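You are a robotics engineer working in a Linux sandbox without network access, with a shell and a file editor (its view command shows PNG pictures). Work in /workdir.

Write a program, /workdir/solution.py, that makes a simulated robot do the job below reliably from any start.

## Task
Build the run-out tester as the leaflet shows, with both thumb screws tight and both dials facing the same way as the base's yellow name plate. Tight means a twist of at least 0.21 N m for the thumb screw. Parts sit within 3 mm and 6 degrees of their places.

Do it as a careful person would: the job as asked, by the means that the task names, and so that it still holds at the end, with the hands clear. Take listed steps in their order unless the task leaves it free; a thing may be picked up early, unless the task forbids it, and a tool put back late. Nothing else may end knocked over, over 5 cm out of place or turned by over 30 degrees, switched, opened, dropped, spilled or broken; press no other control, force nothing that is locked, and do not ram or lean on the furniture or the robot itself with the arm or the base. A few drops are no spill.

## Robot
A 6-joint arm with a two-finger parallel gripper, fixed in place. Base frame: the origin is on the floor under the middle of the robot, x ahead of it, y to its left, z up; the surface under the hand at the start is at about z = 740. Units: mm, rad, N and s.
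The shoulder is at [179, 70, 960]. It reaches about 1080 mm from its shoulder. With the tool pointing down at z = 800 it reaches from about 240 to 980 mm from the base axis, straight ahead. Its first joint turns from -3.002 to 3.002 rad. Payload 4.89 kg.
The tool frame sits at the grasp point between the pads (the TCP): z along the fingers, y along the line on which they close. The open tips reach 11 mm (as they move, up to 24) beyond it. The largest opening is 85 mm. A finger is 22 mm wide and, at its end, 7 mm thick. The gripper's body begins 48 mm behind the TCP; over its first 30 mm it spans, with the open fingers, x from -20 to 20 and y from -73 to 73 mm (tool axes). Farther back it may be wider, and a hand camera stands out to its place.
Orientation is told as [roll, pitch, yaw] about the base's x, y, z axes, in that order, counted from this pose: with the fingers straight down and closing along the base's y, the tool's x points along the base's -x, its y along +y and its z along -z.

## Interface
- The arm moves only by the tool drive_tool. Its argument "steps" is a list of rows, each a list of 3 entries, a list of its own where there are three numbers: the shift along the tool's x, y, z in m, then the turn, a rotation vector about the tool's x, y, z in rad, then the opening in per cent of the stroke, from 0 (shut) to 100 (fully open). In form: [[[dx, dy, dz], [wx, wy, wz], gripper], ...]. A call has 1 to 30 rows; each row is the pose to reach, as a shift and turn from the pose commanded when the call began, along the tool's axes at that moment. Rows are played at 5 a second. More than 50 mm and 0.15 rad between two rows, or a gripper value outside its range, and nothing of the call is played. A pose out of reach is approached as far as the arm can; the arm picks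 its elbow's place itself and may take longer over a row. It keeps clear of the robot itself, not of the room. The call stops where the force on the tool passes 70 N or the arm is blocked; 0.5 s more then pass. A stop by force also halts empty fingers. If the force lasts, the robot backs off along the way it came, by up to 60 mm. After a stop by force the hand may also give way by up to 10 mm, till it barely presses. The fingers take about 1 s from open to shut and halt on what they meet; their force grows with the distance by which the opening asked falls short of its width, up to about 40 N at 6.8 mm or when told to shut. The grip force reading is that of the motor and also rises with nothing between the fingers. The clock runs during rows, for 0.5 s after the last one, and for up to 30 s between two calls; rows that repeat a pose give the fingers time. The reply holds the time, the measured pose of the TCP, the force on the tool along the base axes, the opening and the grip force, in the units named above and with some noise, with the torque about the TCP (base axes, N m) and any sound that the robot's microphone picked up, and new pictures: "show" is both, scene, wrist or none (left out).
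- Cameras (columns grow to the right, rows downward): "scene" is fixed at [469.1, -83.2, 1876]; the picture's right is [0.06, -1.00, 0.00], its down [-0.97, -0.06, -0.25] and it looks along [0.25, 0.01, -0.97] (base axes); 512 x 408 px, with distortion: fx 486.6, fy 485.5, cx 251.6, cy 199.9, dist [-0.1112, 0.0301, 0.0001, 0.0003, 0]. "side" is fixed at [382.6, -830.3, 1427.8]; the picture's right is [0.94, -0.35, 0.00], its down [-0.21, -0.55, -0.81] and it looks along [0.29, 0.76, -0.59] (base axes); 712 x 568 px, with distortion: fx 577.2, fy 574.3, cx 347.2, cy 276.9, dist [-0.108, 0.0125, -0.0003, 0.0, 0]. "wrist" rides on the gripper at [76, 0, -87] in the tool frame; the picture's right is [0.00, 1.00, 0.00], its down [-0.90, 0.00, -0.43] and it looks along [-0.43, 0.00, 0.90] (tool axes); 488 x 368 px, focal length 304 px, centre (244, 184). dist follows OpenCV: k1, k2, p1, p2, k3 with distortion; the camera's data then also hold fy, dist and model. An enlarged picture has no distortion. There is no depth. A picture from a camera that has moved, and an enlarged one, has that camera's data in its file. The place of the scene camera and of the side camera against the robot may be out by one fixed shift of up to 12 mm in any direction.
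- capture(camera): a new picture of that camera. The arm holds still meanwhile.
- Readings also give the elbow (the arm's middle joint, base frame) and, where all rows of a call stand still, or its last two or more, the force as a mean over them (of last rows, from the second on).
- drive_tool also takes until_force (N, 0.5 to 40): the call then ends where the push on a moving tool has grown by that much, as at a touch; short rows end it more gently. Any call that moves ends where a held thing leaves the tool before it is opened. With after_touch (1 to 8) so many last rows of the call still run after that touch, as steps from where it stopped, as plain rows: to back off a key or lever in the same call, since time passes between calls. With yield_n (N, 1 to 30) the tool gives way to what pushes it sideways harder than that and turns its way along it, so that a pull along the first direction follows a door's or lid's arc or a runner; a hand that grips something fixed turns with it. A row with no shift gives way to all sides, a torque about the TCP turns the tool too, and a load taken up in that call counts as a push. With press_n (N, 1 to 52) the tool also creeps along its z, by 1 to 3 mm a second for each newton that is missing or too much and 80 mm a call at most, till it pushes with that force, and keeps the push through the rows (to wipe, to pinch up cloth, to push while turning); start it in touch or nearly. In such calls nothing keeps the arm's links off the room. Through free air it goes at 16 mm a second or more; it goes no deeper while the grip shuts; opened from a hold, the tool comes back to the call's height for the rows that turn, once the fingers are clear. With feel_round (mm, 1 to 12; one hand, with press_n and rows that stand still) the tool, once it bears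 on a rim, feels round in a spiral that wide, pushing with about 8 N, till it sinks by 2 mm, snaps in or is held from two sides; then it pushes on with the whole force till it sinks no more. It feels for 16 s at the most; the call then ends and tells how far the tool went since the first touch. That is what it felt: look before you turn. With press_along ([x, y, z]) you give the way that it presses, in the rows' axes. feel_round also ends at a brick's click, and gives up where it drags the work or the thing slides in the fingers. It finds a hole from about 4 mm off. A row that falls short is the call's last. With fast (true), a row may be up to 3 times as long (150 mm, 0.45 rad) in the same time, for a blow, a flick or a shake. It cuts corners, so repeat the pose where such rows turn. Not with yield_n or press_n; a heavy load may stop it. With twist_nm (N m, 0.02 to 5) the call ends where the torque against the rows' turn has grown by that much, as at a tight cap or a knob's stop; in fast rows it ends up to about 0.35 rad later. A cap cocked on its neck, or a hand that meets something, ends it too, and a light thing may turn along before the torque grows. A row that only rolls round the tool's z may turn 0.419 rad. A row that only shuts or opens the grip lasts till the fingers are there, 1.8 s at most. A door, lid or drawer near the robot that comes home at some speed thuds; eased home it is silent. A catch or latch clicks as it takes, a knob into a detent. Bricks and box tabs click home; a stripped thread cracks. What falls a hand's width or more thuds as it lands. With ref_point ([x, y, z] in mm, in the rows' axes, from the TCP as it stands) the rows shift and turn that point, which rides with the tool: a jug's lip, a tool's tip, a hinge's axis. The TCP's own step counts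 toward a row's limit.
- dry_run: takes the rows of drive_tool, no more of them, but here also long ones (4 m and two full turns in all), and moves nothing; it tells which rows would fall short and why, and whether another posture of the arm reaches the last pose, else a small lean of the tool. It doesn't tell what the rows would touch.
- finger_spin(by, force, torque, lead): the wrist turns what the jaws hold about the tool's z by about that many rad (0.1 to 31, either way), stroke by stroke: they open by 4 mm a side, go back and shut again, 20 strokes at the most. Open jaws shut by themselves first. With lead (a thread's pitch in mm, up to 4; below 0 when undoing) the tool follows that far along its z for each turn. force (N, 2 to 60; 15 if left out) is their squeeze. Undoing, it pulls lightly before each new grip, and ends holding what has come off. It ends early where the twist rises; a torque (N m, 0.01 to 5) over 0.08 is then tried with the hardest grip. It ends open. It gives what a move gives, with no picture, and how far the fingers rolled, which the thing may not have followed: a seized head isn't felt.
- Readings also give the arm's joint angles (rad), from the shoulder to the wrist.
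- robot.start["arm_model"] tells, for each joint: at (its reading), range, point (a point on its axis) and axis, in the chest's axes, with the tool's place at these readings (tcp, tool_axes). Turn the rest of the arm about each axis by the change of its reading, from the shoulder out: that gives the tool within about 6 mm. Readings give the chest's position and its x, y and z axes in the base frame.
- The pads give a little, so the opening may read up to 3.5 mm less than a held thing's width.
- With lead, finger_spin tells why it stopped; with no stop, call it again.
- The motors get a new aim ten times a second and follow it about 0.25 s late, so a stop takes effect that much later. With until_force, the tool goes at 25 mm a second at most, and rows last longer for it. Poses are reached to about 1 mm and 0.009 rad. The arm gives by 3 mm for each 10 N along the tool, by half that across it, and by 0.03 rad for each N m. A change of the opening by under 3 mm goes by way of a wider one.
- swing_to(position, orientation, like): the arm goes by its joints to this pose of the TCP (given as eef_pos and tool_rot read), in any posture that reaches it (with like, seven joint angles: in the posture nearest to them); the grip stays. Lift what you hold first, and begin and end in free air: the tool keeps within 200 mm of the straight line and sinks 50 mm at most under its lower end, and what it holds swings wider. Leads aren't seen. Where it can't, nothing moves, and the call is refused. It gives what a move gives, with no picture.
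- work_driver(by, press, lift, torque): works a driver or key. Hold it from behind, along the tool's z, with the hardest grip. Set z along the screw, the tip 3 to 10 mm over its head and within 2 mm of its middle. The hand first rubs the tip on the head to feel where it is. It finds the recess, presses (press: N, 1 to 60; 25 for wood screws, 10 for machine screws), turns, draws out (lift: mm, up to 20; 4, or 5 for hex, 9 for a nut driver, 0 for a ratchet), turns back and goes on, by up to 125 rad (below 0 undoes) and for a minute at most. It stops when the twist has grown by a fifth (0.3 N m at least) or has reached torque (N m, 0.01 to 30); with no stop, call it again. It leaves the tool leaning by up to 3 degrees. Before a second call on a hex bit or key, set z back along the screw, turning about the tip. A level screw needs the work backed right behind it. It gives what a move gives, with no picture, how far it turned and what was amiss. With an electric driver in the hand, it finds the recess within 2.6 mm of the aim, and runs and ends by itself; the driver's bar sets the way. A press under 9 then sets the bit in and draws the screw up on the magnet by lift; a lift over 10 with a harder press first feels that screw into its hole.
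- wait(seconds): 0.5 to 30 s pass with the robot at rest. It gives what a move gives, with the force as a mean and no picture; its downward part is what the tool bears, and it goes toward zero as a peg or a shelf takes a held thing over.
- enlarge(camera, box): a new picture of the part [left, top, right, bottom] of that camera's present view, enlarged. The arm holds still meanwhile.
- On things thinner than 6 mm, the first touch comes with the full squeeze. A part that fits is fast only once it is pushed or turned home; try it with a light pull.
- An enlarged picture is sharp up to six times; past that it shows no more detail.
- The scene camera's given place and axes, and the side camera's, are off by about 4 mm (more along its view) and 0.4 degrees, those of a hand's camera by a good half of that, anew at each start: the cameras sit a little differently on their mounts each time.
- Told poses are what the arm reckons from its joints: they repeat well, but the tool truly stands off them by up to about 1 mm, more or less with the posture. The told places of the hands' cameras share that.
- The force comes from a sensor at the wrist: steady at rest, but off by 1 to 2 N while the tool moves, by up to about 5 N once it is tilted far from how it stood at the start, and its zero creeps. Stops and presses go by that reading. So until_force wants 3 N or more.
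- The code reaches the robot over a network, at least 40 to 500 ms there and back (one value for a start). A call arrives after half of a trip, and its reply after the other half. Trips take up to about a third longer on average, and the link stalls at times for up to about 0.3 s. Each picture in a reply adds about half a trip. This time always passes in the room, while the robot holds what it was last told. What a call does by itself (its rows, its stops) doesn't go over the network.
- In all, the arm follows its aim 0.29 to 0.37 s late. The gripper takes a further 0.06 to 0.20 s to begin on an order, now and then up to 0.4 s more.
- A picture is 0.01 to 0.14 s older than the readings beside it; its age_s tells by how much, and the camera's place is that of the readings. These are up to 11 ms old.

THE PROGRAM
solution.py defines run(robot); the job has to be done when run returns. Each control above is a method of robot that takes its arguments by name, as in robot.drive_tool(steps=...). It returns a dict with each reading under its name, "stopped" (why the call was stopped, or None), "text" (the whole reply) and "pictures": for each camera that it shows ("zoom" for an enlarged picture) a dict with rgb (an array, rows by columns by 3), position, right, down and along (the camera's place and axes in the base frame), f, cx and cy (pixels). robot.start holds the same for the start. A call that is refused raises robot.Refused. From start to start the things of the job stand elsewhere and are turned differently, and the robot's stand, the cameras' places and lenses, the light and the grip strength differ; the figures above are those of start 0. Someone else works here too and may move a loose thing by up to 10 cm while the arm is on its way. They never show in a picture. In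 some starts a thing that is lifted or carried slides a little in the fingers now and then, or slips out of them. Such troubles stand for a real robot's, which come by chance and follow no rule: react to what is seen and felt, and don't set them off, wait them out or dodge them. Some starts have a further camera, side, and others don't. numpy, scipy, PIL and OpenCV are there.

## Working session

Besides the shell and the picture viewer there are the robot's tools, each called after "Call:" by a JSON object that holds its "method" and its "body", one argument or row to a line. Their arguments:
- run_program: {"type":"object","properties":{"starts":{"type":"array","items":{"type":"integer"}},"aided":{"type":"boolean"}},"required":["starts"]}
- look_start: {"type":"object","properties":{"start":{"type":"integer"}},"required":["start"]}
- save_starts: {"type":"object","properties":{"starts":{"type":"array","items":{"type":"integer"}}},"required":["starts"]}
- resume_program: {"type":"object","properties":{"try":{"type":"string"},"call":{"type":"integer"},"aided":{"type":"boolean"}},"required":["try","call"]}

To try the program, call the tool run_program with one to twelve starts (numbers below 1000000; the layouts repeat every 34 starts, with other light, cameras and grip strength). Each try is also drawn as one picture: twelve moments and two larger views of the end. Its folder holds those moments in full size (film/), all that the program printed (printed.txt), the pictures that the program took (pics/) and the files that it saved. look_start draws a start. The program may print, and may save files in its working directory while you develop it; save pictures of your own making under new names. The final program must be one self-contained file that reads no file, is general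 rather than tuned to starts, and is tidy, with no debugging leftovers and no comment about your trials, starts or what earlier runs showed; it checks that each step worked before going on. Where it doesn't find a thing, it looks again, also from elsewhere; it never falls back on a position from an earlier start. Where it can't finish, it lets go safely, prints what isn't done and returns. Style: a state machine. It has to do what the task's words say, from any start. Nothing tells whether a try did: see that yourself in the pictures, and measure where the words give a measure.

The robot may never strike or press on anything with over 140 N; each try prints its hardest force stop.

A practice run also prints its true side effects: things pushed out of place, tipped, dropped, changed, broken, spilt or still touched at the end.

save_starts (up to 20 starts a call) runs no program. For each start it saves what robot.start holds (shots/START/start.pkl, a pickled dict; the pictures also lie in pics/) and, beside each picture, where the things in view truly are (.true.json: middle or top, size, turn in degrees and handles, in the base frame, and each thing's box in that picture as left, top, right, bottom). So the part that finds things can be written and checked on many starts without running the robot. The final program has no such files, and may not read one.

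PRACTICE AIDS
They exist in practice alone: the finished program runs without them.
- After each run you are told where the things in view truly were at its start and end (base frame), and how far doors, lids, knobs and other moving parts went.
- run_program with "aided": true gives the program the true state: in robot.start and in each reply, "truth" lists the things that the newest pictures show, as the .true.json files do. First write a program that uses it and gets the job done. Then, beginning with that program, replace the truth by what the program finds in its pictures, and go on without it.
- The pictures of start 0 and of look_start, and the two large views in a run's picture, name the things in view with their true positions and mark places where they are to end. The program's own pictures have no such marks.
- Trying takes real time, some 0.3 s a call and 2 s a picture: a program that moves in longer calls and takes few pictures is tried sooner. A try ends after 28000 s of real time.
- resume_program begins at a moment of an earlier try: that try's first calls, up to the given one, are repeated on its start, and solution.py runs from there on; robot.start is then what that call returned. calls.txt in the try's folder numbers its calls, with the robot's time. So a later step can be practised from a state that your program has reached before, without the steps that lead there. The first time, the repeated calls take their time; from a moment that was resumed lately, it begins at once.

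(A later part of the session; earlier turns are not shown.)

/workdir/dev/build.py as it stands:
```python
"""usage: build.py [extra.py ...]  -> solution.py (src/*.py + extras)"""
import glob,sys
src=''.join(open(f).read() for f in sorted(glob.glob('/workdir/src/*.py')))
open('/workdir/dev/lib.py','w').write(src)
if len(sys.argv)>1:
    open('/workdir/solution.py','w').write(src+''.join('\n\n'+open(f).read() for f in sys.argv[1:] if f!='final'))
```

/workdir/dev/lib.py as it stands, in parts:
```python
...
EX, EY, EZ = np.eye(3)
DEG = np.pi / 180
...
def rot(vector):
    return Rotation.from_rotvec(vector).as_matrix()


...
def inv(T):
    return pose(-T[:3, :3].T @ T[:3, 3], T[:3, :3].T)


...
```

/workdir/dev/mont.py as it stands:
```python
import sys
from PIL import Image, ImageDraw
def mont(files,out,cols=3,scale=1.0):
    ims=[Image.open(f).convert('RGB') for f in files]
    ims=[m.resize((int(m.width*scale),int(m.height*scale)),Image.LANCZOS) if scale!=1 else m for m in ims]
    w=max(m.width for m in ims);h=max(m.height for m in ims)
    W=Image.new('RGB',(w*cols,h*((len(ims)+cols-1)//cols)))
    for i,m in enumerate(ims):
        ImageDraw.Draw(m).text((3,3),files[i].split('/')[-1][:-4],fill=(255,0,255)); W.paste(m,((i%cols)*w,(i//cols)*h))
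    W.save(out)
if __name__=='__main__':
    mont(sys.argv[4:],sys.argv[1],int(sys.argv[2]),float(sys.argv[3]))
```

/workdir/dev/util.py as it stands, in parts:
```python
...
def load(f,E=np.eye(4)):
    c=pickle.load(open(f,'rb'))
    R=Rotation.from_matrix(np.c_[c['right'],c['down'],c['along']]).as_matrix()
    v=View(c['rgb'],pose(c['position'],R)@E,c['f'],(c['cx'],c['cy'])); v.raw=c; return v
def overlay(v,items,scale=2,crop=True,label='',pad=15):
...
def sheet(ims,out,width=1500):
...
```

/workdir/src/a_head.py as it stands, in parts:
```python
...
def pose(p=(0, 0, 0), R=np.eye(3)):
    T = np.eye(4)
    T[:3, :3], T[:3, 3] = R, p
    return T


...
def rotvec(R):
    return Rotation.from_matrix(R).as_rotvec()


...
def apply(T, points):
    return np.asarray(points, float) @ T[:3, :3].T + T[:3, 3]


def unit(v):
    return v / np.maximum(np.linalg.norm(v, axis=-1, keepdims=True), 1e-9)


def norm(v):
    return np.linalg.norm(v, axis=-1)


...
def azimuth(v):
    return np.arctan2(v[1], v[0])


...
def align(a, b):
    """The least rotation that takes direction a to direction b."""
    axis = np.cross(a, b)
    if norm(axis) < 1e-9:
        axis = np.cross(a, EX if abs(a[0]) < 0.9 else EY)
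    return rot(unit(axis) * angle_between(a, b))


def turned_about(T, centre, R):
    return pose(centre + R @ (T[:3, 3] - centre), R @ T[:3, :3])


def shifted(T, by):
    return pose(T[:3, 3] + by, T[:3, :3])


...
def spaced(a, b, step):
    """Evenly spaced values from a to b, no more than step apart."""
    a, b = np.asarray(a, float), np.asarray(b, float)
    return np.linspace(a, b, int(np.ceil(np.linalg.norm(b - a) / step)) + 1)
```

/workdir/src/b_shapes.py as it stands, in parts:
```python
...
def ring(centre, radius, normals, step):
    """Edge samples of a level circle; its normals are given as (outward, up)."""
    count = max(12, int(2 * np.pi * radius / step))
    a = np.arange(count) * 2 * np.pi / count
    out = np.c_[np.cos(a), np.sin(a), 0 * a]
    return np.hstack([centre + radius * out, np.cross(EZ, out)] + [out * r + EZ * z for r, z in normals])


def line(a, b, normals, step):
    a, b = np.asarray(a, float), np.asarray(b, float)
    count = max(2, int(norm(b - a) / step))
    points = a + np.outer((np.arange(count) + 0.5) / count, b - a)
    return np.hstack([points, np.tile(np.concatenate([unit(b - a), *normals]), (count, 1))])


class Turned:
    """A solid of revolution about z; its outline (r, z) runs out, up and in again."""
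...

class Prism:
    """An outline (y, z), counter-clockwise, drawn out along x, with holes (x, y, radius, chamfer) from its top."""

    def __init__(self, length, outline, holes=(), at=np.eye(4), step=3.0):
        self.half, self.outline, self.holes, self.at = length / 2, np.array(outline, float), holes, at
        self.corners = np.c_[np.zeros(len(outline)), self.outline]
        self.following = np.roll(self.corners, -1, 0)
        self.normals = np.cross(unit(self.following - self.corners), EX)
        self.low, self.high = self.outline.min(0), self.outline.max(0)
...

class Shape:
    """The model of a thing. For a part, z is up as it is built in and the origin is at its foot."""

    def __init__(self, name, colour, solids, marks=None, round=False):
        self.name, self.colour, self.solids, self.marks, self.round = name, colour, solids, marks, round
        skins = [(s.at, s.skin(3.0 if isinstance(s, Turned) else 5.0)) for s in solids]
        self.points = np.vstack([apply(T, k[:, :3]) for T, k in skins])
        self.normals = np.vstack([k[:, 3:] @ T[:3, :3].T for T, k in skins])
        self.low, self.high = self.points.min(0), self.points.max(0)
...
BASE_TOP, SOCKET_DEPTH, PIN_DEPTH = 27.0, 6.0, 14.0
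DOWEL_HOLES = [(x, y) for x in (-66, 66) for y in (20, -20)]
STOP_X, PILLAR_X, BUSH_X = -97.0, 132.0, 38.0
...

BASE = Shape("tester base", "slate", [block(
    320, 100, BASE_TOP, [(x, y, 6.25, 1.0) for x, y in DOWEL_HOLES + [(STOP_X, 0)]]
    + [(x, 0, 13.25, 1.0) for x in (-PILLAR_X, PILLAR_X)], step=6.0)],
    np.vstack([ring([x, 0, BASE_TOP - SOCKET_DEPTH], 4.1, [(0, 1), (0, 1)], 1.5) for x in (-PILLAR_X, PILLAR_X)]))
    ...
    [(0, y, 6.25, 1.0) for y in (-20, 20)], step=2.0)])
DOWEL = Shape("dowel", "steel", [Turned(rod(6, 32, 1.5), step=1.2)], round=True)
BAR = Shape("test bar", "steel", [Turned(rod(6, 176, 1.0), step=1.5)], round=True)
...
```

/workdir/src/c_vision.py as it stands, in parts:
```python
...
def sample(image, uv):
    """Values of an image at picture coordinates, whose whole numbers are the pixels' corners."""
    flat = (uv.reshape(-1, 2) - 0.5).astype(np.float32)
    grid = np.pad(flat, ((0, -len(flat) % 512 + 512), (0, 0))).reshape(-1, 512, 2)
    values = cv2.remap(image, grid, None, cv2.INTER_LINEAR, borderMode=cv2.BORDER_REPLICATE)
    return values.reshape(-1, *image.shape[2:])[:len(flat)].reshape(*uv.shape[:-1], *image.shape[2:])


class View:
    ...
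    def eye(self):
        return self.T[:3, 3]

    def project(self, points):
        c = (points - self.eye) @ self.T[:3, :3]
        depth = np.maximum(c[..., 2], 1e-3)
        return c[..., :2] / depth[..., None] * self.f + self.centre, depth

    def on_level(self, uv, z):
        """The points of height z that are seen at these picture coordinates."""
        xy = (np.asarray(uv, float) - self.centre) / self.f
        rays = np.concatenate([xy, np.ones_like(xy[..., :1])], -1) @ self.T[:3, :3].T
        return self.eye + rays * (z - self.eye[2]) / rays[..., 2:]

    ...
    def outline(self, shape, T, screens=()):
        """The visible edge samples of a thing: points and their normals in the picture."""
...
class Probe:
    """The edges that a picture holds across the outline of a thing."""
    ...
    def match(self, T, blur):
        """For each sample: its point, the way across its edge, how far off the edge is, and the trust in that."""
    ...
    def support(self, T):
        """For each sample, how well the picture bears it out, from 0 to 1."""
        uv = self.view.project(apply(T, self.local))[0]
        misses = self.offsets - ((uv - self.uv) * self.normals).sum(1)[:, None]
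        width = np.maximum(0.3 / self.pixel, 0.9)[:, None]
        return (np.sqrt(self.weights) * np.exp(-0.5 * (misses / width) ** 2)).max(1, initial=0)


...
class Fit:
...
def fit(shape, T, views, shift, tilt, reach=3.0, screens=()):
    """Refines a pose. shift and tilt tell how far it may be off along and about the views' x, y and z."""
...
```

```bash
cd /workdir/runs/007_start2; grep -v "^pic\|^drive" log.txt | head -52; grep "^pic" log.txt | tail -3; head -14 ../007_start4/log.txt;  python3 ../../dev/mont.py /tmp/a.png 3 1 pad100.png pad45.png pad15.png ../007_start4/pad15.png ../007_start4/cal0.png ../007_start4/cal6.png
```

```text
go 294.4 3.0 [-0.5 -1.1  0.5] [2. 0. 0.] [0.9, 0.4, 0.6]
   wait 4.2 [-0.5 -1.1  0.5] [0. 0. 0.] [0.8, 0.1, 0.3]
   wait 5.3 [-0.5 -1.1  0.5] [0. 0. 0.] [0.6, 0.2, 0.4]
   wait 6.5 [-0.5 -1.1  0.5] [0. 0. 0.] [0.6, 0.1, 0.2]
   wait 7.6 [-0.5 -1.1  0.5] [0. 0. 0.] [0.8, 0.0, 0.1]
   wait 8.8 [-0.5 -1.1  0.5] [0. 0. 0.] [1.1, -0.3, 0.2]
go 0.3 10.6 [-0.3 -0.5  0.7] [0. 0. 0.] [1.0, -0.4, 0.3]
   wait 11.8 [-0.3 -0.5  0.7] [0. 0. 0.] [1.1, -0.3, 0.9]
   wait 13.0 [-0.3 -0.5  0.7] [0. 0. 0.] [1.3, 0.0, 0.8]
go 0.5 14.0 [-0.5 -0.1 -0.2] [0. 0. 0.] [1.4, -0.1, 0.2]
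   wait 15.1 [-0.5 -0.1 -0.2] [0. 0. 0.] [1.2, -0.4, 0.2]
   wait 16.3 [-0.5 -0.1 -0.2] [0. 0. 0.] [1.0, -0.3, 0.2]
go 1.0 17.2 [ 0.5 -0.1 -0.2] [0. 0. 0.] [1.0, -0.2, 0.2]
   wait 18.4 [ 0.5 -0.1 -0.2] [0. 0. 0.] [0.9, -0.1, 0.3]
   wait 19.6 [ 0.5 -0.1 -0.2] [0. 0. 0.] [0.5, -0.1, 0.2]
go 3.0 20.6 [-0.3  0.6  0.9] [0. 0. 0.] [1.3, 0.4, 0.1]
   wait 21.8 [-0.3  0.6  0.9] [0. 0. 0.] [1.4, 0.3, 0.0]
   wait 22.9 [-0.3  0.6  0.9] [0. 0. 0.] [1.4, 0.0, 0.2]
go 10.0 23.9 [ 0.  -0.4  0.6] [0. 0. 0.] [1.3, 0.1, 1.1]
   wait 25.1 [ 0.  -0.5  0.6] [0. 0. 0.] [1.7, -0.3, 0.7]
   wait 26.2 [ 0.  -0.5  0.6] [0. 0. 0.] [1.6, -0.2, 1.0]
go 20.0 27.1 [-0.7  0.7  0.3] [0. 2. 0.] [2.1, 0.3, 1.4]
   wait 28.4 [-0.6  0.6  0.6] [0. 0. 0.] [1.9, 0.6, 1.3]
   wait 29.6 [-0.7  0.7  0.5] [0. 0. 0.] [2.1, 0.5, 1.3]
go 12.6 30.9 [0.2 0.3 0.1] [0. 0. 0.] [1.3, -0.3, 0.9]
   wait 32.1 [0.2 0.4 0.1] [0. 0. 0.] [1.7, -0.3, 1.0]
   wait 33.2 [0.2 0.4 0.1] [0. 0. 0.] [1.5, -0.3, 0.6]
go 0.0 37.0 [0.2 0.4 0.1] [2.1 1.9 1. ] [1.9, 0.2, -0.1]
   wait 38.2 [0.2 0.4 0.1] [ 2.1  1.9 -1. ] [1.5, 0.3, 0.1]
   wait 39.3 [0.2 0.4 0.1] [ 2.1  1.9 -1. ] [1.4, 0.0, 0.0]
go 0.0 45.3 [0.1 0.4 0.3] [-2.1  1.9  1. ] [1.3, 0.6, -0.1]
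   wait 46.5 [0.1 0.4 0.3] [-2.1  1.9  1. ] [1.2, 0.3, -0.3]
   wait 47.7 [0.1 0.4 0.3] [-2.1  1.9  1. ] [1.3, 0.5, 0.0]
go 130.0 49.8 [0.  0.3 0.3] [-2.1  1.9  1. ] [1.5, 0.7, -0.4]
   wait 51.0 [0.  0.3 0.2] [-2.1  1.9  1. ] [1.5, 0.6, -0.4]
   wait 52.1 [0.  0.3 0.2] [-2.1  1.9  1. ] [1.8, 0.5, -0.2]
go 0.0 55.9 [-0.5 -0.3  0.5] [-0. -4. -2.] [1.5, 0.0, 0.7]
   wait 57.0 [-0.5 -0.3  0.5] [-0. -4. -2.] [1.0, -0.1, 0.9]
   wait 58.2 [-0.5 -0.3  0.5] [-0. -4. -2.] [1.0, 0.3, 0.7]
go 0.0 61.9 [-0.4 -0.3  0.5] [ 5.1  1.6 -2. ] [1.7, -0.5, 0.7]
   wait 63.1 [-0.4 -0.3  0.5] [ 5.1  1.6 -2. ] [1.7, -0.3, 0.8]
   wait 64.3 [-0.4 -0.3  0.5] [ 5.1  1.6 -2. ] [2.3, 0.1, 0.6]
go 50.0 67.8 [-0.9  0.5  0.6] [-0.  -0.7 -2. ] [-0.7, -2.1, -1.0]
go 141.0 69.9 [-0.21  0.1   0.41] [ 0.  -0.7  2. ] [-0.7, -1.9, -0.8]
   wait 71.1 [-0.21  0.1   0.41] [ 0.  -0.7  2. ] [-0.5, -2.3, -0.7]
   wait 72.2 [-0.21  0.1   0.41] [ 0.  -0.7  2. ] [-0.7, -2.4, -0.4]
go 141.0 75.3 [-0.9  0.6  0.8] [ 1.8 -3.2  4.1] [2.2, 1.5, 1.4]
go 71.4 76.8 [-0.12  0.    0.38] [ 2.7 -3.2  3.7] [1.5, 1.5, 1.1]
   wait 78.0 [-0.12  0.    0.48] [ 2.7 -3.2  3.7] [1.3, 1.8, 1.2]
   wait 79.2 [-0.12  0.    0.48] [ 2.7 -3.2  3.7] [1.6, 1.8, 1.1]
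go 71.4 82.6 [-0.2 -0.3  0.9] [-2. -3.  2.] [0.6, -1.9, 0.3]
go 119.7 84.3 [-0.11  0.06  0.09] [-1.3 -1.3  0. ] [0.8, -1.7, 0.4]
pic pad5 1.5s (368, 488, 3) 912.8
pic whole 1.1s (368, 488, 3) 304.1
pic cap 1.0s (368, 488, 3) 304.1
go 402.4 2.6 [ 0.   0.3 -0.8] [ 2.  3. -0.] [-0.2, -0.2, -0.2]
   wait 3.7 [ 0.   0.5 -0.7] [0. 0. 0.] [-0.2, -0.2, -0.1]
   wait 4.9 [ 0.   0.5 -0.7] [0. 0. 0.] [-0.1, -0.2, -0.3]
   wait 6.0 [ 0.   0.5 -0.7] [0. 0. 0.] [0.1, -0.2, -0.1]
   wait 7.2 [ 0.   0.5 -0.7] [0. 0. 0.] [0.0, -0.2, -0.4]
   wait 8.3 [ 0.   0.6 -0.7] [0. 0. 0.] [-0.3, -0.5, -0.4]
go 0.3 9.3 [-0.3  0.6 -0.7] [0. 0. 0.] [-0.2, -0.7, -0.2]
   wait 10.5 [-0.3  0.5 -0.7] [0. 0. 0.] [-0.2, -0.5, -0.3]
   wait 11.6 [-0.3  0.5 -0.7] [0. 0. 0.] [0.0, -0.4, -0.2]
go 0.5 12.6 [-0.3  0.  -0.7] [0. 0. 0.] [-0.2, -0.5, -0.2]
   wait 13.8 [-0.3  0.1 -0.7] [0. 0. 0.] [-0.1, -0.5, -0.3]
   wait 14.9 [-0.3  0.  -0.7] [0. 0. 0.] [-0.2, -0.5, -0.4]
go 1.0 15.9 [ 0.7  0.  -0.7] [0. 0. 0.] [-0.3, -0.5, -0.4]
   wait 17.1 [ 0.7  0.  -0.7] [0. 0. 0.] [-0.2, -0.3, -0.4]
```

View /tmp/a.png

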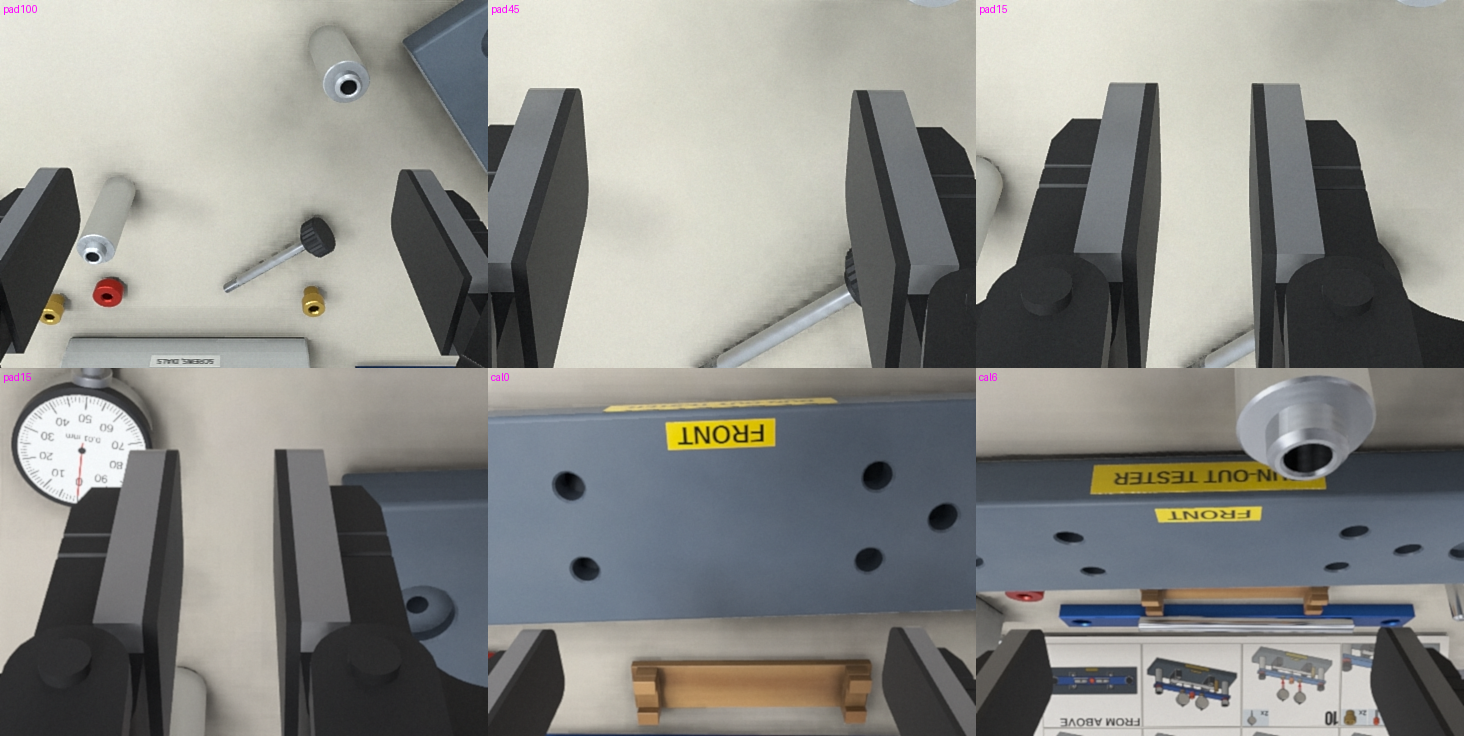

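```bash
cd /workdir && python3 - <<'E'
import re
s=open('src/b_shapes.py').read()
a=s.index('class Prism:'); b=s.index('class Shape:')
s=s[:a]+'''class Block:
    """A box on its foot, with holes (x, y, radius, chamfer) from the top and a bevel or a notch along x."""

    def __init__(self, size, holes=(), bevel=0.0, notch=0.0, at=np.eye(4), step=3.0):
        self.size, self.holes, self.notch, self.at = np.array(size, float), holes, notch, at
        a, b, h = size[0] / 2, size[1] / 2, size[2]
        rows = []
        for s, t in product((-1, 1), (-1, 1)):
            corner, inset = np.array([s * a, t * b, 0]), bevel * np.array([s, t, 0])
            x_mid, y_mid = corner * [0, 1, 0], corner * [1, 0, 0]
            top, shoulder, dip = h * EZ, (h - bevel) * EZ, t * notch * EY
            rows += [line(corner, x_mid, [t * EY, -EZ], step), line(corner, y_mid, [s * EX, -EZ], step),
                     line(corner + shoulder, x_mid + shoulder, [t * EY, EZ], step),
                     line(corner + shoulder, y_mid + shoulder + dip, [s * EX, EZ], step),
                     line(corner, corner + shoulder, [s * EX, t * EY], step)]
            if bevel:
                rows += [line(corner - inset + top, (corner - inset) * way + top, [EZ, EZ], step) for way in (EX, EY)]
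            if notch:
                rows += [line(y_mid + top + dip, y_mid + top - notch * EZ, [s * EX, unit(EZ - t * EY)], step),
                         line(y_mid + top + dip, top + dip, [EZ, unit(EZ - t * EY)], step)]
        if notch:
            rows.append(line([-a, 0, h - notch], [a, 0, h - notch], [unit(EZ + EY), unit(EZ - EY)], step))
        for x, y, r, chamfer in holes:
            rows.append(ring([x, y, h], r + chamfer, [(0, 1), (0, 1)], 1.5))
            if chamfer:
                rows.append(ring([x, y, h - chamfer], r, [(-0.7, 0.7), (-0.7, 0.7)], 1.5))
        self.creases = np.vstack(rows)

    def edges(self, eye):
        return self.creases

    def inside(self, p, grow):
        x, y, z = np.moveaxis(p, -1, 0)
        roof = self.size[2] - np.clip(self.notch - abs(y), 0, None)
        within = (abs(x) < self.size[0] / 2 + grow) & (abs(y) < self.size[1] / 2 + grow) & (z > -grow) & (z < roof + grow)
        for a, b, r, chamfer in self.holes:
            within &= np.hypot(x - a, y - b) > r + np.clip(z - self.size[2] + chamfer, 0, None) - grow
        return within

    def skin(self, step):
        """Points all over the outside, with their normals."""
        low = -self.size * [0.5, 0.5, 0]
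        high = low + self.size
        grid = np.array(list(product(*(spaced(a, b, step) for a, b in zip(low, high)))))
        normals = np.isclose(grid, high) * 1.0 - np.isclose(grid, low)
        return np.c_[grid, unit(normals)][normals.any(1) & self.inside(grid, 0.01)]


'''+s[b:]
a=s.index('BASE = Shape'); b=s.index('DOWEL = Shape')
s=s[:a]+'''BASE = Shape("tester base", "slate", [Block(
    (320, 100, BASE_TOP), [(x, y, 6.25, 1.0) for x, y in DOWEL_HOLES + [(STOP_X, 0)]]
    + [(x, 0, 13.25, 1.0) for x in (-PILLAR_X, PILLAR_X)], bevel=1.5, step=8.0)],
    np.vstack([ring([x, 0, BASE_TOP - SOCKET_DEPTH], 4.1, [(0, 1), (0, 1)], 1.5) for x in (-PILLAR_X, PILLAR_X)]))
BRIDGE = Shape("bridge", "blue", [Block(
    (296, 30, 12), [(0, 0, 5.25, 1.0)] + [(x, 0, 7.25, 1.0) for x in (-BUSH_X, BUSH_X)]
    + [(x, 0, 7.75, 1.0) for x in (-PILLAR_X, PILLAR_X)], step=5.0)])
VEE = Shape("vee block", "black", [Block((24, 62, 34), [(0, y, 6.25, 1.0) for y in (-20, 20)], notch=10, step=2.0)])
'''+s[b:]
open('src/b_shapes.py','w').write(s)
E
cat >> src/c_vision.py <<'E'


def fit_mount(things, reach=4.0):
    """Fits the error of a camera's given pose together with the things (shape, pose, views, free) that it saw.

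    free tells whether a thing's pose is unknown; it stays upright. The views are corrected in place.
    Returns the correction, in the camera's own frame, and the fits.
    """
    error, poses = np.eye(4), [T for _, T, _, _ in things]
    size = 6 + 4 * len(things)
    prior = np.diag(np.r_[[0.006] * 3, [3.0] * 3, np.ravel([[1, 50, 50, 50] if t[3] else [1e-4] * 4 for t in things])] ** -2.0)
    for blurs in ((reach, reach * 0.7, reach * 0.5), (reach * 0.4, reach * 0.25, 0.6), (0.5, 0.4, 0.3), (0.3, 0.25, 0.2)):
        probes = [[Probe(v, shape, T, 2.5 * blurs[0]) for v in views] for (shape, _, views, _), T in zip(things, poses)]
        for blur in np.repeat(blurs, 3):
            H, g = prior.copy(), np.zeros(size)
            g[:6] = -prior[:6, :6] @ np.r_[rotvec(error[:3, :3]), error[:3, 3]]
            for i, T in enumerate(poses):
                for probe in probes[i]:
                    points, across, misses, trust = probe.match(T, blur)
                    R = probe.view.T[:3, :3]
                    J = np.zeros((len(points), size))
                    J[:, :6] = -np.c_[np.cross(points - probe.view.eye, across) @ R, across @ R]
                    J[:, 6 + 4 * i:10 + 4 * i] = np.c_[np.cross(points - T[:3, 3], across)[:, 2], across]
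                    trust = trust / max(len(points), 100) * 10
                    H += J.T @ (J * trust[:, None])
                    g += J.T @ (trust * misses)
            step = np.linalg.solve(H, g)
            change = pose(step[3:6], rot(step[:3]))
            error = error @ change
            for view in {v for _, _, views, _ in things for v in views}:
                view.T = view.T @ change
            poses = [shifted(turned_about(T, T[:3, 3], rot(s[0] * EZ)), s[1:]) for T, s in zip(poses, step[6:].reshape(-1, 4))]
    supports = [np.concatenate([p.support(T) for p in group]) for group, T in zip(probes, poses)]
    return error, [Fit(T, s.sum() / (len(s) + 5), len(s)) for T, s in zip(poses, supports)]
E
python3 dev/build.py; cat > dev/t2.py <<'E'
from util import *
R0=np.diag([-1.,1,-1])
for d,T0 in (('runs/007_start2/',pose([600,-55,740],rot(EZ*-142*DEG))),('runs/007_start4/',pose([636,-99,740],rot(EZ*-88*DEG)))):
  for sel in (range(6),range(10)):
    vs=[load(d+'cal%d.pkl'%i) for i in sel]
    E,(f,)=fit_mount([(BASE,T0,vs,True)])
    print(d,'E',E[:3,3],rotvec(E[:3,:3])*1000,'base',f.T[:3,3],azimuth(f.T[:3,0])/DEG,round(f.score,2))
  np.save(d+'E.npy',E)
  for i,v in enumerate(vs):
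    g=fit(BASE,f.T,[v],5,[1e-4,1e-4,.02],1.5); l=v.raw['last']
    T=pose(l['eef_pos'],Rotation.from_euler('xyz',l['tool_rot']).as_matrix()@R0); C=inv(T)@v.T@inv(E)
    print('  ',i,g.T[:3,3]-f.T[:3,3],round(1000*rotvec(g.T[:3,:3]@f.T[:3,:3].T)[2],1),round(g.score,2),'told cam',C[:3,3],C[:3,2]*1000)
E
python3 dev/t2.py
```

```text
runs/007_start2/ E [ 2.53 -1.72 -0.86] [-0.97 -2.06 -1.82] base [599.96 -55.1  739.76] -142.6950789595333 0.56
runs/007_start2/ E [ 2.38 -1.59 -1.16] [-0.81 -1.13 -3.75] base [599.93 -55.03 739.86] -142.59770824885686 0.55
   0 [-0.07 -0.19  0.24] 0.3 0.55 told cam [ 76.1  -1.3 -87. ] [-431.5     1.34  902.11]
   1 [-0.08 -0.15  0.31] 2.0 0.5 told cam [ 76.83   0.25 -87.05] [-430.39   -0.67  902.64]
   2 [-0.02  0.01  0.33] 0.2 0.56 told cam [ 74.64  -0.41 -87.15] [-429.78    1.66  902.93]
   3 [ 0.83 -0.83 -0.3 ] -9.7 0.62 told cam [ 74.54  -0.42 -87.05] [-429.8     2.07  902.92]
   4 [ 0.45 -0.08 -0.53] 2.2 0.62 told cam [ 76.05  -0.95 -86.9 ] [-430.64    1.38  902.52]
   5 [ 0.1   0.21 -0.2 ] -0.8 0.64 told cam [ 76.69   0.37 -86.78] [-430.66   -1.84  902.51]
   6 [-0.33  0.39  0.16] 2.8 0.53 told cam [ 76.06  -0.67 -87.13] [-432.3    -0.41  901.73]
   7 [-0.16  0.06 -0.53] 0.9 0.56 told cam [ 76.14  -0.88 -86.52] [-431.23   -0.11  902.24]
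   8 [-0.06 -0.27  0.32] -0.1 0.57 told cam [ 76.53   0.01 -87.53] [-430.67   -0.41  902.51]
   9 [ 0.17 -0.61 -0.65] -2.5 0.54 told cam [ 75.22  -0.48 -86.58] [-429.76    1.44  902.94]
runs/007_start4/ E [ 1.79 -0.78 -0.39] [1.4  3.03 0.89] base [635.9  -98.39 740.68] -87.96490184896506 0.55
runs/007_start4/ E [ 1.82 -1.1   1.17] [2.42 2.9  3.54] base [635.9  -98.32 739.18] -88.01837155808232 0.53
   0 [-0.53  0.07  0.48] -0.6 0.52 told cam [ 76.1   0.8 -86.9] [-429.73   -0.18  902.96]
   1 [-0.04  0.08  0.13] -0.6 0.55 told cam [ 74.92   0.6  -86.9 ] [-430.52    0.17  902.58]
   2 [-0.56  0.36  0.55] 0.9 0.52 told cam [ 76.33  -0.29 -86.75] [-430.24   -0.42  902.71]
   3 [ 0.13 -0.88 -1.6 ] -0.5 0.62 told cam [ 76.53  -0.27 -86.95] [-430.33   -0.17  902.67]
   4 [0.42 0.01 0.17] 0.4 0.79 told cam [ 76.03   0.8  -86.85] [-429.42    0.04  903.11]
   5 [ 0.02  0.59 -1.82] -0.6 0.6 told cam [ 75.05   0.43 -86.75] [-430.21   -0.25  902.73]
   6 [-0.14 -0.05  0.23] 2.1 0.5 told cam [ 76.02   0.73 -87.07] [-431.4    -0.32  902.16]
   7 [-0.05 -0.07  0.17] 0.6 0.53 told cam [ 75.94   0.74 -86.76] [-429.83   -0.7   902.91]
   8 [ 0.13  0.48 -0.54] 1.2 0.54 told cam [ 75.51   0.56 -86.76] [-429.78   -0.58  902.93]
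   9 [-0.29  0.36  0.31] -0.3 0.59 told cam [ 76.53   0.04 -87.18] [-430.33   -0.95  902.67]
```

```bash
cd /workdir && cat > dev/refine.py <<'E'
from util import *
def sharp(shape,T,v):
    pts,n=v.outline(shape,T); uv,_=v.project(pts)
    du,dv=(sample(s,uv) for s in v.slopes)
    a=norm(du*n[:,:1]+dv*n[:,1:]); return np.log1p(a/3).mean()
def refine(make,par,obs,fixed=(),rounds=3,steps=(.8,.3,.1),tilt=.01):
    par=dict(par); obs=[list(o) for o in obs]
    for st in steps:
        sh=make(par)
        for o in obs: o[1]=fit(sh,o[1],[o[0]],3,tilt,1.5 if st>.5 else .8).T
        for k in par:
            if k in fixed: continue
            c=par[k]+st*np.arange(-3,4)/1.5
            sc=[np.mean([sharp(s,T,v) for v,T in obs]) for s in (make({**par,k:x}) for x in c)]
            par[k]=round(float(c[np.argmax(sc)]),2)
    sh=make(par); ims=[]
    for o in obs:
        f=fit(sh,o[1],[o[0]],3,tilt,.8); o[1]=f.T; print('   ',f.T[:3,3],f.T[:3,2],round(f.score,2)); ims.append(overlay(o[0],[(sh,f.T)],1.5))
    print(par); return ims
Shape.__init__.__defaults__
Block.skin=lambda s,step: np.array([[x*s.size[0]/2,y*s.size[1]/2,z*s.size[2],0,0,1] for x in(-1,1) for y in (-1,1) for z in (0,1)])
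d='runs/006_start2/'; E=np.load('runs/007_start2/E.npy'); L=lambda n:load(d+n+'.pkl',E)
def T(o): return Shape('','',[Turned(o)],round=True)
ims=[]
if __name__=='__main__':
  B=pose([599.9,-55,740],rot(EZ*-142.6*DEG))
  ims+=refine(lambda p:Shape('','',[Block((320,100,27),[(x*p['hx'],y*p['hy'],p['r'],p['c']) for x in(-1,1) for y in (-1,1)]+[(-p['sx'],0,p['r'],p['c'])]+[(x*p['px'],0,p['R'],p['C']) for x in (-1,1)],bevel=p['b'],step=8)],np.vstack([ring([x*p['px'],0,27-p['d']],p['t'],[(0,1),(0,1)],1.5) for x in(-1,1)])),
    dict(hx=66,hy=20,r=6.25,c=1,sx=97,px=132,R=13.25,C=1,b=1.5,d=6,t=4.1),[(L(n),B) for n in('base_e','base_h','base_t')]+[(load('runs/007_start2/cal%d.pkl'%i,E),B) for i in (0,1,4)],fixed=('hx',))[:2]
  B=pose([868,-35,740],rot(EZ*-90*DEG))
  ims+=refine(lambda p:Shape('','',[Block((296,p['w'],12),[(0,0,p['r0'],p['c'])]+[(x*p['bx'],0,p['r1'],p['c']) for x in(-1,1)]+[(x*p['px'],0,p['r2'],p['c']) for x in (-1,1)],step=5)]),dict(w=30,r0=5.25,r1=7.25,r2=7.75,c=1,bx=38,px=132),[(L(n),B) for n in('br_z','br_e','br_t','es_t')])[:2]
  ims+=refine(lambda p:Shape('','',[Block((24,62,34),[(0,y*p['y'],p['r'],p['c']) for y in(-1,1)],notch=p['n'],step=2)]),dict(y=20,r=6.25,c=1,n=10),[(L(n),pose([702,394,740])) for n in('vee_s','vee_t')])[1:]
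  ims+=refine(lambda p:T([(0,0),(p['r0']-p['c0'],0),(p['r0'],p['c0']),(p['r0'],p['h']),(p['R'],p['h']),(p['R'],p['H']-p['c']),(p['R']-p['c'],p['H']),(0,p['H'])]),dict(r0=5,c0=1,h=36,R=10,H=58,c=2),[(L(n),pose([619,185,740])) for n in('or_s','or_t')],fixed=('R',))
  ims+=refine(lambda p:T([(p['b'],0),(13-p['c0'],0),(13,p['c0']),(13,p['h']-p['c1']),(13-p['c1'],p['h']),(p['r'],p['h']),(p['r'],73-p['c']),(p['r']-p['c'],73),(p['b']+p['cb'],73),(p['b'],73-p['cb'])]),dict(b=4.5,c0=1.5,h=65,c1=.5,r=7.5,c=1.5,cb=.8),[(L(n),pose([632,-397,740])) for n in('pil_s','pil_t')])
  ims+=refine(lambda p:T([(p['b'],0),(p['r']-p['c0'],0),(p['r'],p['c0']),(p['r'],p['h']),(13-p['c1'],p['h']),(13,p['h']+p['c1']),(13,13-p['c']),(13-p['c'],13),(p['b']+p['cb'],13),(p['b'],13-p['cb'])]),dict(b=4.5,c0=1,h=3,c1=.8,r=7.5,c=.8,cb=1.3),[(L(n),pose([741,-417,740])) for n in('col_s','col_t','dial_s','pil_s')])[:3]
  ims+=refine(lambda p:T([(p['b'],0),(p['r']-p['c0'],0),(p['r'],p['c0']),(p['r'],p['h']),(10,p['h']),(10,20-p['c']),(10-p['c'],20),(p['b']+p['cb'],20),(p['b'],20-p['cb'])]),dict(b=4.2,c0=1,h=11,r=7,c=.7,cb=1.3),[(L(n),pose([746,-235,740])) for n in('bu_t','scr_s','scr_t')]+[(L('pil_s'),pose([757,-469,740]))])
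  sheet(ims,'/tmp/a.png')
E
python3 dev/refine.py
```

```text
    [599.86 -55.68 741.13] [-0.  0.  1.] 0.82
    [599.3  -54.95 739.59] [-0.   -0.01  1.  ] 0.84
    [599.66 -55.37 739.27] [ 0.   -0.01  1.  ] 0.78
    [600.13 -55.33 738.81] [-0.01  0.    1.  ] 0.69
    [599.76 -54.95 738.9 ] [ 0.   -0.01  1.  ] 0.63
    [599.31 -55.01 740.25] [ 0.   -0.01  1.  ] 0.76
{'hx': 66, 'hy': 19.93, 'r': 6.12, 'c': 0.14, 'sx': 96.67, 'px': 132.0, 'R': 13.25, 'C': 1.0, 'b': 0.97, 'd': 5.93, 't': 4.3}
    [868.02 -35.39 740.39] [-0.01  0.    1.  ] 0.76
    [868.79 -35.26 738.97] [-0.01  0.    1.  ] 0.82
    [868.4  -35.8  739.52] [-0.01 -0.    1.  ] 0.73
    [868.32 -35.53 738.63] [-0.01 -0.01  1.  ] 0.71
{'w': 29.2, 'r0': 5.52, 'r1': 7.45, 'r2': 8.02, 'c': 0.93, 'bx': 37.87, 'px': 132.0}
    [703.23 393.49 740.01] [-0.01 -0.    1.  ] 0.83
    [702.16 393.38 737.6 ] [-0.  0.  1.] 0.83
{'y': 20.13, 'r': 6.65, 'c': -0.07, 'n': 10.2}
    [617.75 184.3  738.55] [-0.01 -0.01  1.  ] 0.82
    [615.42 183.39 737.27] [-0.  0.  1.] 0.79
{'r0': 5.0, 'c0': 1.46, 'h': 36.0, 'R': 10, 'H': 58.0, 'c': 2.0}
    [ 631.44 -397.5   739.77] [-0.01  0.01  1.  ] 0.76
    [ 631.84 -397.34  739.89] [-0. -0.  1.] 0.82
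{'b': 4.57, 'c0': 1.57, 'h': 65.53, 'c1': 0.1, 'r': 7.57, 'c': 1.5, 'cb': 0.6}
    [ 741.18 -417.67  739.76] [-0. -0.  1.] 0.83
    [ 740.86 -417.67  740.19] [ 0. -0.  1.] 0.75
    [ 748.23 -412.76  739.11] [0.01 0.   1.  ] 0.66
    [ 741.75 -419.25  739.36] [-0. -0.  1.] 0.64
{'b': 4.5, 'c0': 2.2, 'h': 3.07, 'c1': 0.87, 'r': 8.84, 'c': 0.6, 'cb': 1.23}
    [ 745.85 -235.57  739.81] [-0.  0.  1.] 0.88
    [ 747.41 -234.47  739.68] [-0.01 -0.01  1.  ] 0.64
    [ 746.22 -235.66  739.82] [-0. -0.  1.] 0.7
    [ 758.35 -470.97  739.48] [-0.02 -0.    1.  ] 0.61
{'b': 4.13, 'c0': 0.27, 'h': 11.2, 'r': 6.67, 'c': 0.04, 'cb': 1.3}
```

```bash
cd /workdir && cat > dev/t3.py <<'E'
from refine import *
from scipy.signal import find_peaks
from scipy.optimize import minimize
def radial(name,v,c,rmax,depths=(0,)):
    a=np.linspace(0,2*np.pi,90,endpoint=False); o=np.c_[np.cos(a),np.sin(a),0*a]; rs=np.arange(2,rmax,.05)
    im=cv2.GaussianBlur(v.rgb.astype(np.float32),(0,0),.5)
    def prof(c):
        P=sample(im,v.project(c+rs[:,None,None]*o)[0]); g=norm(np.gradient(P,axis=0)); return np.sqrt(g).mean(1)**2
    for dz in depths:
        c0=np.array(c,float)-dz*EZ
        r=minimize(lambda q:-(prof(c0+[*q,0])**2).sum(),[0,0],method='Nelder-Mead',options=dict(initial_simplex=[[0,0],[.5,0],[0,.5]],xatol=.02))
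        g=prof(c0+[*r.x,0]); k,_=find_peaks(g,prominence=.08)
        print(name,dz,(c0+[*r.x,0]),[(round(rs[i],2),round(float(g[i]),1)) for i in k])
B=pose([599.5,-55,739.7],rot(EZ*-142.6*DEG))
radial('dowelhole',L('base_h'),apply(B,[-66,20,27]),10,(0,1))
radial('socket',L('base_e'),apply(pose([599.86,-55.68,741.1],B[:3,:3]),[132,0,27]),17,(0,1,6))
radial('br end',L('br_e'),[868.5,-167.3,751.3],11,(0,1))
radial('br mid',L('br_z'),[868,-35.4,752],9,(0,1))
radial('br bush',L('br_z'),[868,-73.4,752],10,(0,1))
radial('vee',L('vee_t'),[702.2,373.3,772],10,(0,1))
radial('pil',L('pil_t'),[631.84,-397.34,813],15,(0,8))
radial('col',L('col_t'),[740.86,-417.67,753],15,(0,1))
radial('bush',L('bu_t'),[745.85,-235.57,760],12,(0,))
radial('dial',L('dial_t'),[665,-525,758],30,(0,))
# rectified views with a mm grid for the screw and the dial
def rect(v,o,a,b,ra,rb,s=6):
    A,Bb=np.meshgrid(np.arange(*ra,1/s),np.arange(*rb,1/s)); im=sample(v.rgb,v.project(o+A[...,None]*a+Bb[...,None]*b)[0]).copy()
    for x in range(int(np.ceil(ra[0]/5))*5,ra[1],5):
        u=int((x-ra[0])*s); im[:8 if x%10 else 14,u]=255,0,0
        if x%10==0: cv2.putText(im,str(x),(u-8,26),0,.35,(255,0,0))
    for x in range(int(np.ceil(rb[0]/5))*5,rb[1],5):
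        u=int((x-rb[0])*s); im[u,:8]=255,0,0
    return im
v=L('scr_t'); 
tip=v.on_level([256,334],744); head=v.on_level([240,22],755); print(tip,head,norm(tip-head))
ax=unit(head-tip); T0=pose(tip,align(EZ,ax))
f=fit(SCREW,T0,[v,L('scr_s')],5,.05,4); print(f); ax=f.T[:3,2]
ims=[overlay(v,[(SCREW,f.T)]),overlay(L('scr_s'),[(SCREW,f.T)])]
for w in (v,L('scr_s')):
    ims.append(rect(w,f.T[:3,3],ax,unit(np.cross(ax,w.eye-f.T[:3,3])),(-8,125),(-18,18),9))
v=L('dial_t'); c=v.on_level([183,150],758); tip=v.on_level([141,276],749); ax=unit((c-tip)*[1,1,0]); print(c,tip)
T0=pose(tip,np.c_[np.cross(-EZ,ax),-EZ,ax])
f=fit(DIAL,T0,[v,L('dial_s')],5,.05,4); print(f); ax=f.T[:3,2]
ims+=[overlay(v,[(DIAL,f.T)]),overlay(L('dial_s'),[(DIAL,f.T)])]
for w in (v,L('dial_s')):
    ims.append(rect(w,f.T[:3,3],ax,unit(np.cross(ax,w.eye-f.T[:3,3])),(-8,110),(-28,28),6))
sheet(ims,'/tmp/a.png')
E
python3 dev/t3.py | sed 's/np.float64//g'
```

```text
dowelhole 0 [663.89 -30.9  766.7 ] [((2.75), 0.4), ((6.3), 9.4), ((7.0), 1.1), ((7.75), 1.0)]
dowelhole 1 [664.39 -31.03 765.7 ] [((4.2), 0.4), ((6.35), 9.3), ((7.05), 1.1), ((7.8), 1.0)]
socket 0 [ 493.61 -134.73  768.1 ] [((2.6), 1.2), ((3.6), 0.8), ((4.1), 0.8), ((6.2), 1.6), ((7.25), 0.7), ((8.05), 0.7), ((8.75), 0.6), ((9.7), 0.7), ((10.7), 1.1), ((11.65), 0.8), ((13.05), 2.1), ((13.5), 5.0), ((14.6), 0.8), ((15.15), 1.2)]
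socket 1 [ 494.4  -135.16  767.1 ] [((2.4), 1.0), ((3.05), 1.0), ((3.35), 0.9), ((3.9), 0.8), ((4.75), 0.8), ((5.3), 0.8), ((6.65), 1.7), ((7.6), 0.7), ((8.0), 0.6), ((9.1), 0.6), ((9.65), 0.6), ((10.4), 1.0), ((10.8), 0.9), ((13.3), 8.7), ((13.95), 1.7), ((14.85), 1.4), ((16.05), 0.5)]
socket 6 [ 494.44 -135.18  762.1 ] [((2.7), 0.6), ((4.3), 22.5), ((9.55), 0.7), ((11.65), 1.6), ((13.3), 2.3), ((14.45), 0.7), ((15.0), 0.8), ((15.45), 0.8), ((16.35), 1.2)]
br end 0 [ 868.37 -167.25  751.3 ] [((2.6), 0.7), ((3.6), 0.6), ((7.45), 2.9), ((9.05), 8.3)]
br end 1 [ 868.96 -167.27  750.3 ] [((2.55), 0.7), ((3.6), 0.6), ((7.5), 2.9), ((9.1), 8.2)]
br mid 0 [868.25 -35.38 752.  ] [((5.0), 2.2), ((6.55), 5.6)]
br mid 1 [867.96 -35.47 751.  ] [((2.45), 0.4), ((5.7), 5.8), ((7.35), 0.8)]
br bush 0 [867.27 -73.17 752.  ] [((7.6), 5.4), ((9.15), 0.8)]
br bush 1 [867.86 -73.41 751.  ] [((7.65), 5.4), ((9.2), 0.8)]
vee 0 [702.31 373.45 772.  ] [((2.75), 1.4), ((4.45), 0.6), ((6.55), 7.0), ((7.6), 2.1)]
vee 1 [702.32 373.34 771.  ] [((2.75), 1.4), ((4.5), 0.6), ((6.6), 7.1), ((7.65), 2.1)]
pil 0 [ 631.61 -396.95  813.  ] [((3.2), 23.1), ((3.5), 1.1), ((3.95), 3.4), ((4.55), 4.1), ((4.95), 3.0), ((5.55), 4.6), ((5.75), 4.3), ((6.85), 2.5), ((7.15), 1.8), ((7.55), 1.9), ((7.95), 2.0), ((8.6), 0.9), ((11.4), 2.0), ((12.0), 3.0), ((12.45), 3.3), ((13.5), 0.7)]
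pil 8 [ 631.6  -397.03  805.  ] [((2.4), 0.5), ((3.35), 21.9), ((3.65), 1.0), ((4.15), 3.2), ((4.75), 3.9), ((5.2), 2.9), ((5.75), 4.4), ((6.0), 4.1), ((7.15), 2.4), ((7.45), 1.8), ((7.9), 1.8), ((8.4), 2.0), ((11.9), 1.9), ((12.55), 2.9), ((13.0), 3.1), ((14.1), 0.7)]
col 0 [ 740.69 -417.56  753.  ] [((2.7), 0.8), ((2.95), 0.7), ((3.45), 0.8), ((4.55), 6.8), ((5.65), 2.1), ((7.0), 0.5), ((7.55), 0.5), ((9.4), 0.5), ((10.8), 0.5), ((12.4), 1.4), ((12.9), 17.1), ((13.65), 0.7), ((14.4), 1.0)]
col 1 [ 740.93 -417.71  752.  ] [((2.7), 0.7), ((2.95), 0.7), ((3.5), 0.8), ((4.6), 6.8), ((5.65), 2.1), ((7.0), 0.5), ((7.6), 0.5), ((9.45), 0.5), ((10.6), 0.5), ((12.45), 1.4), ((13.0), 17.1), ((13.7), 0.7), ((14.6), 1.0)]
bush 0 [ 745.63 -235.35  760.  ] [((3.15), 0.6), ((3.95), 24.2), ((4.3), 3.1), ((5.3), 4.2), ((5.65), 3.9), ((9.2), 3.0), ((9.75), 6.3), ((10.15), 5.0), ((11.0), 0.7), ((11.6), 0.6)]
dial 0 [ 660.91 -520.37  758.  ] [((3.0), 0.4), ((4.8), 0.6), ((6.75), 0.7), ((11.65), 1.4), ((12.0), 1.4), ((12.4), 1.5), ((12.75), 1.7), ((13.0), 1.7), ((13.55), 1.4), ((14.0), 1.3), ((14.3), 1.3), ((14.6), 1.2), ((15.15), 1.0), ((18.1), 0.4), ((19.45), 2.1), ((20.5), 1.5), ((20.85), 1.5), ((21.5), 2.5), ((22.55), 18.1), ((23.9), 1.3), ((24.8), 6.5), ((27.8), 0.9)]
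[ 739.73 -313.59  744.  ] [ 661.46 -230.98  755.  ] 114.33046689719819
Fit(T=array([[   0.56,    0.44,   -0.7 ,  742.09],
       [   0.46,    0.54,    0.7 , -312.31],
       [   0.69,   -0.72,    0.1 ,  742.52],
       [   0.  ,    0.  ,    0.  ,    1.  ]]), score=(0.4182010886523757), samples=777)
[ 660.47 -520.68  758.  ] [ 690.98 -583.55  749.  ]
Fit(T=array([[   0.91,    0.02,   -0.42,  689.87],
       [   0.42,   -0.  ,    0.91, -581.99],
       [   0.02,   -1.  ,   -0.01,  749.44],
       [   0.  ,    0.  ,    0.  ,    1.  ]]), score=(0.6017699602097036), samples=774)
```

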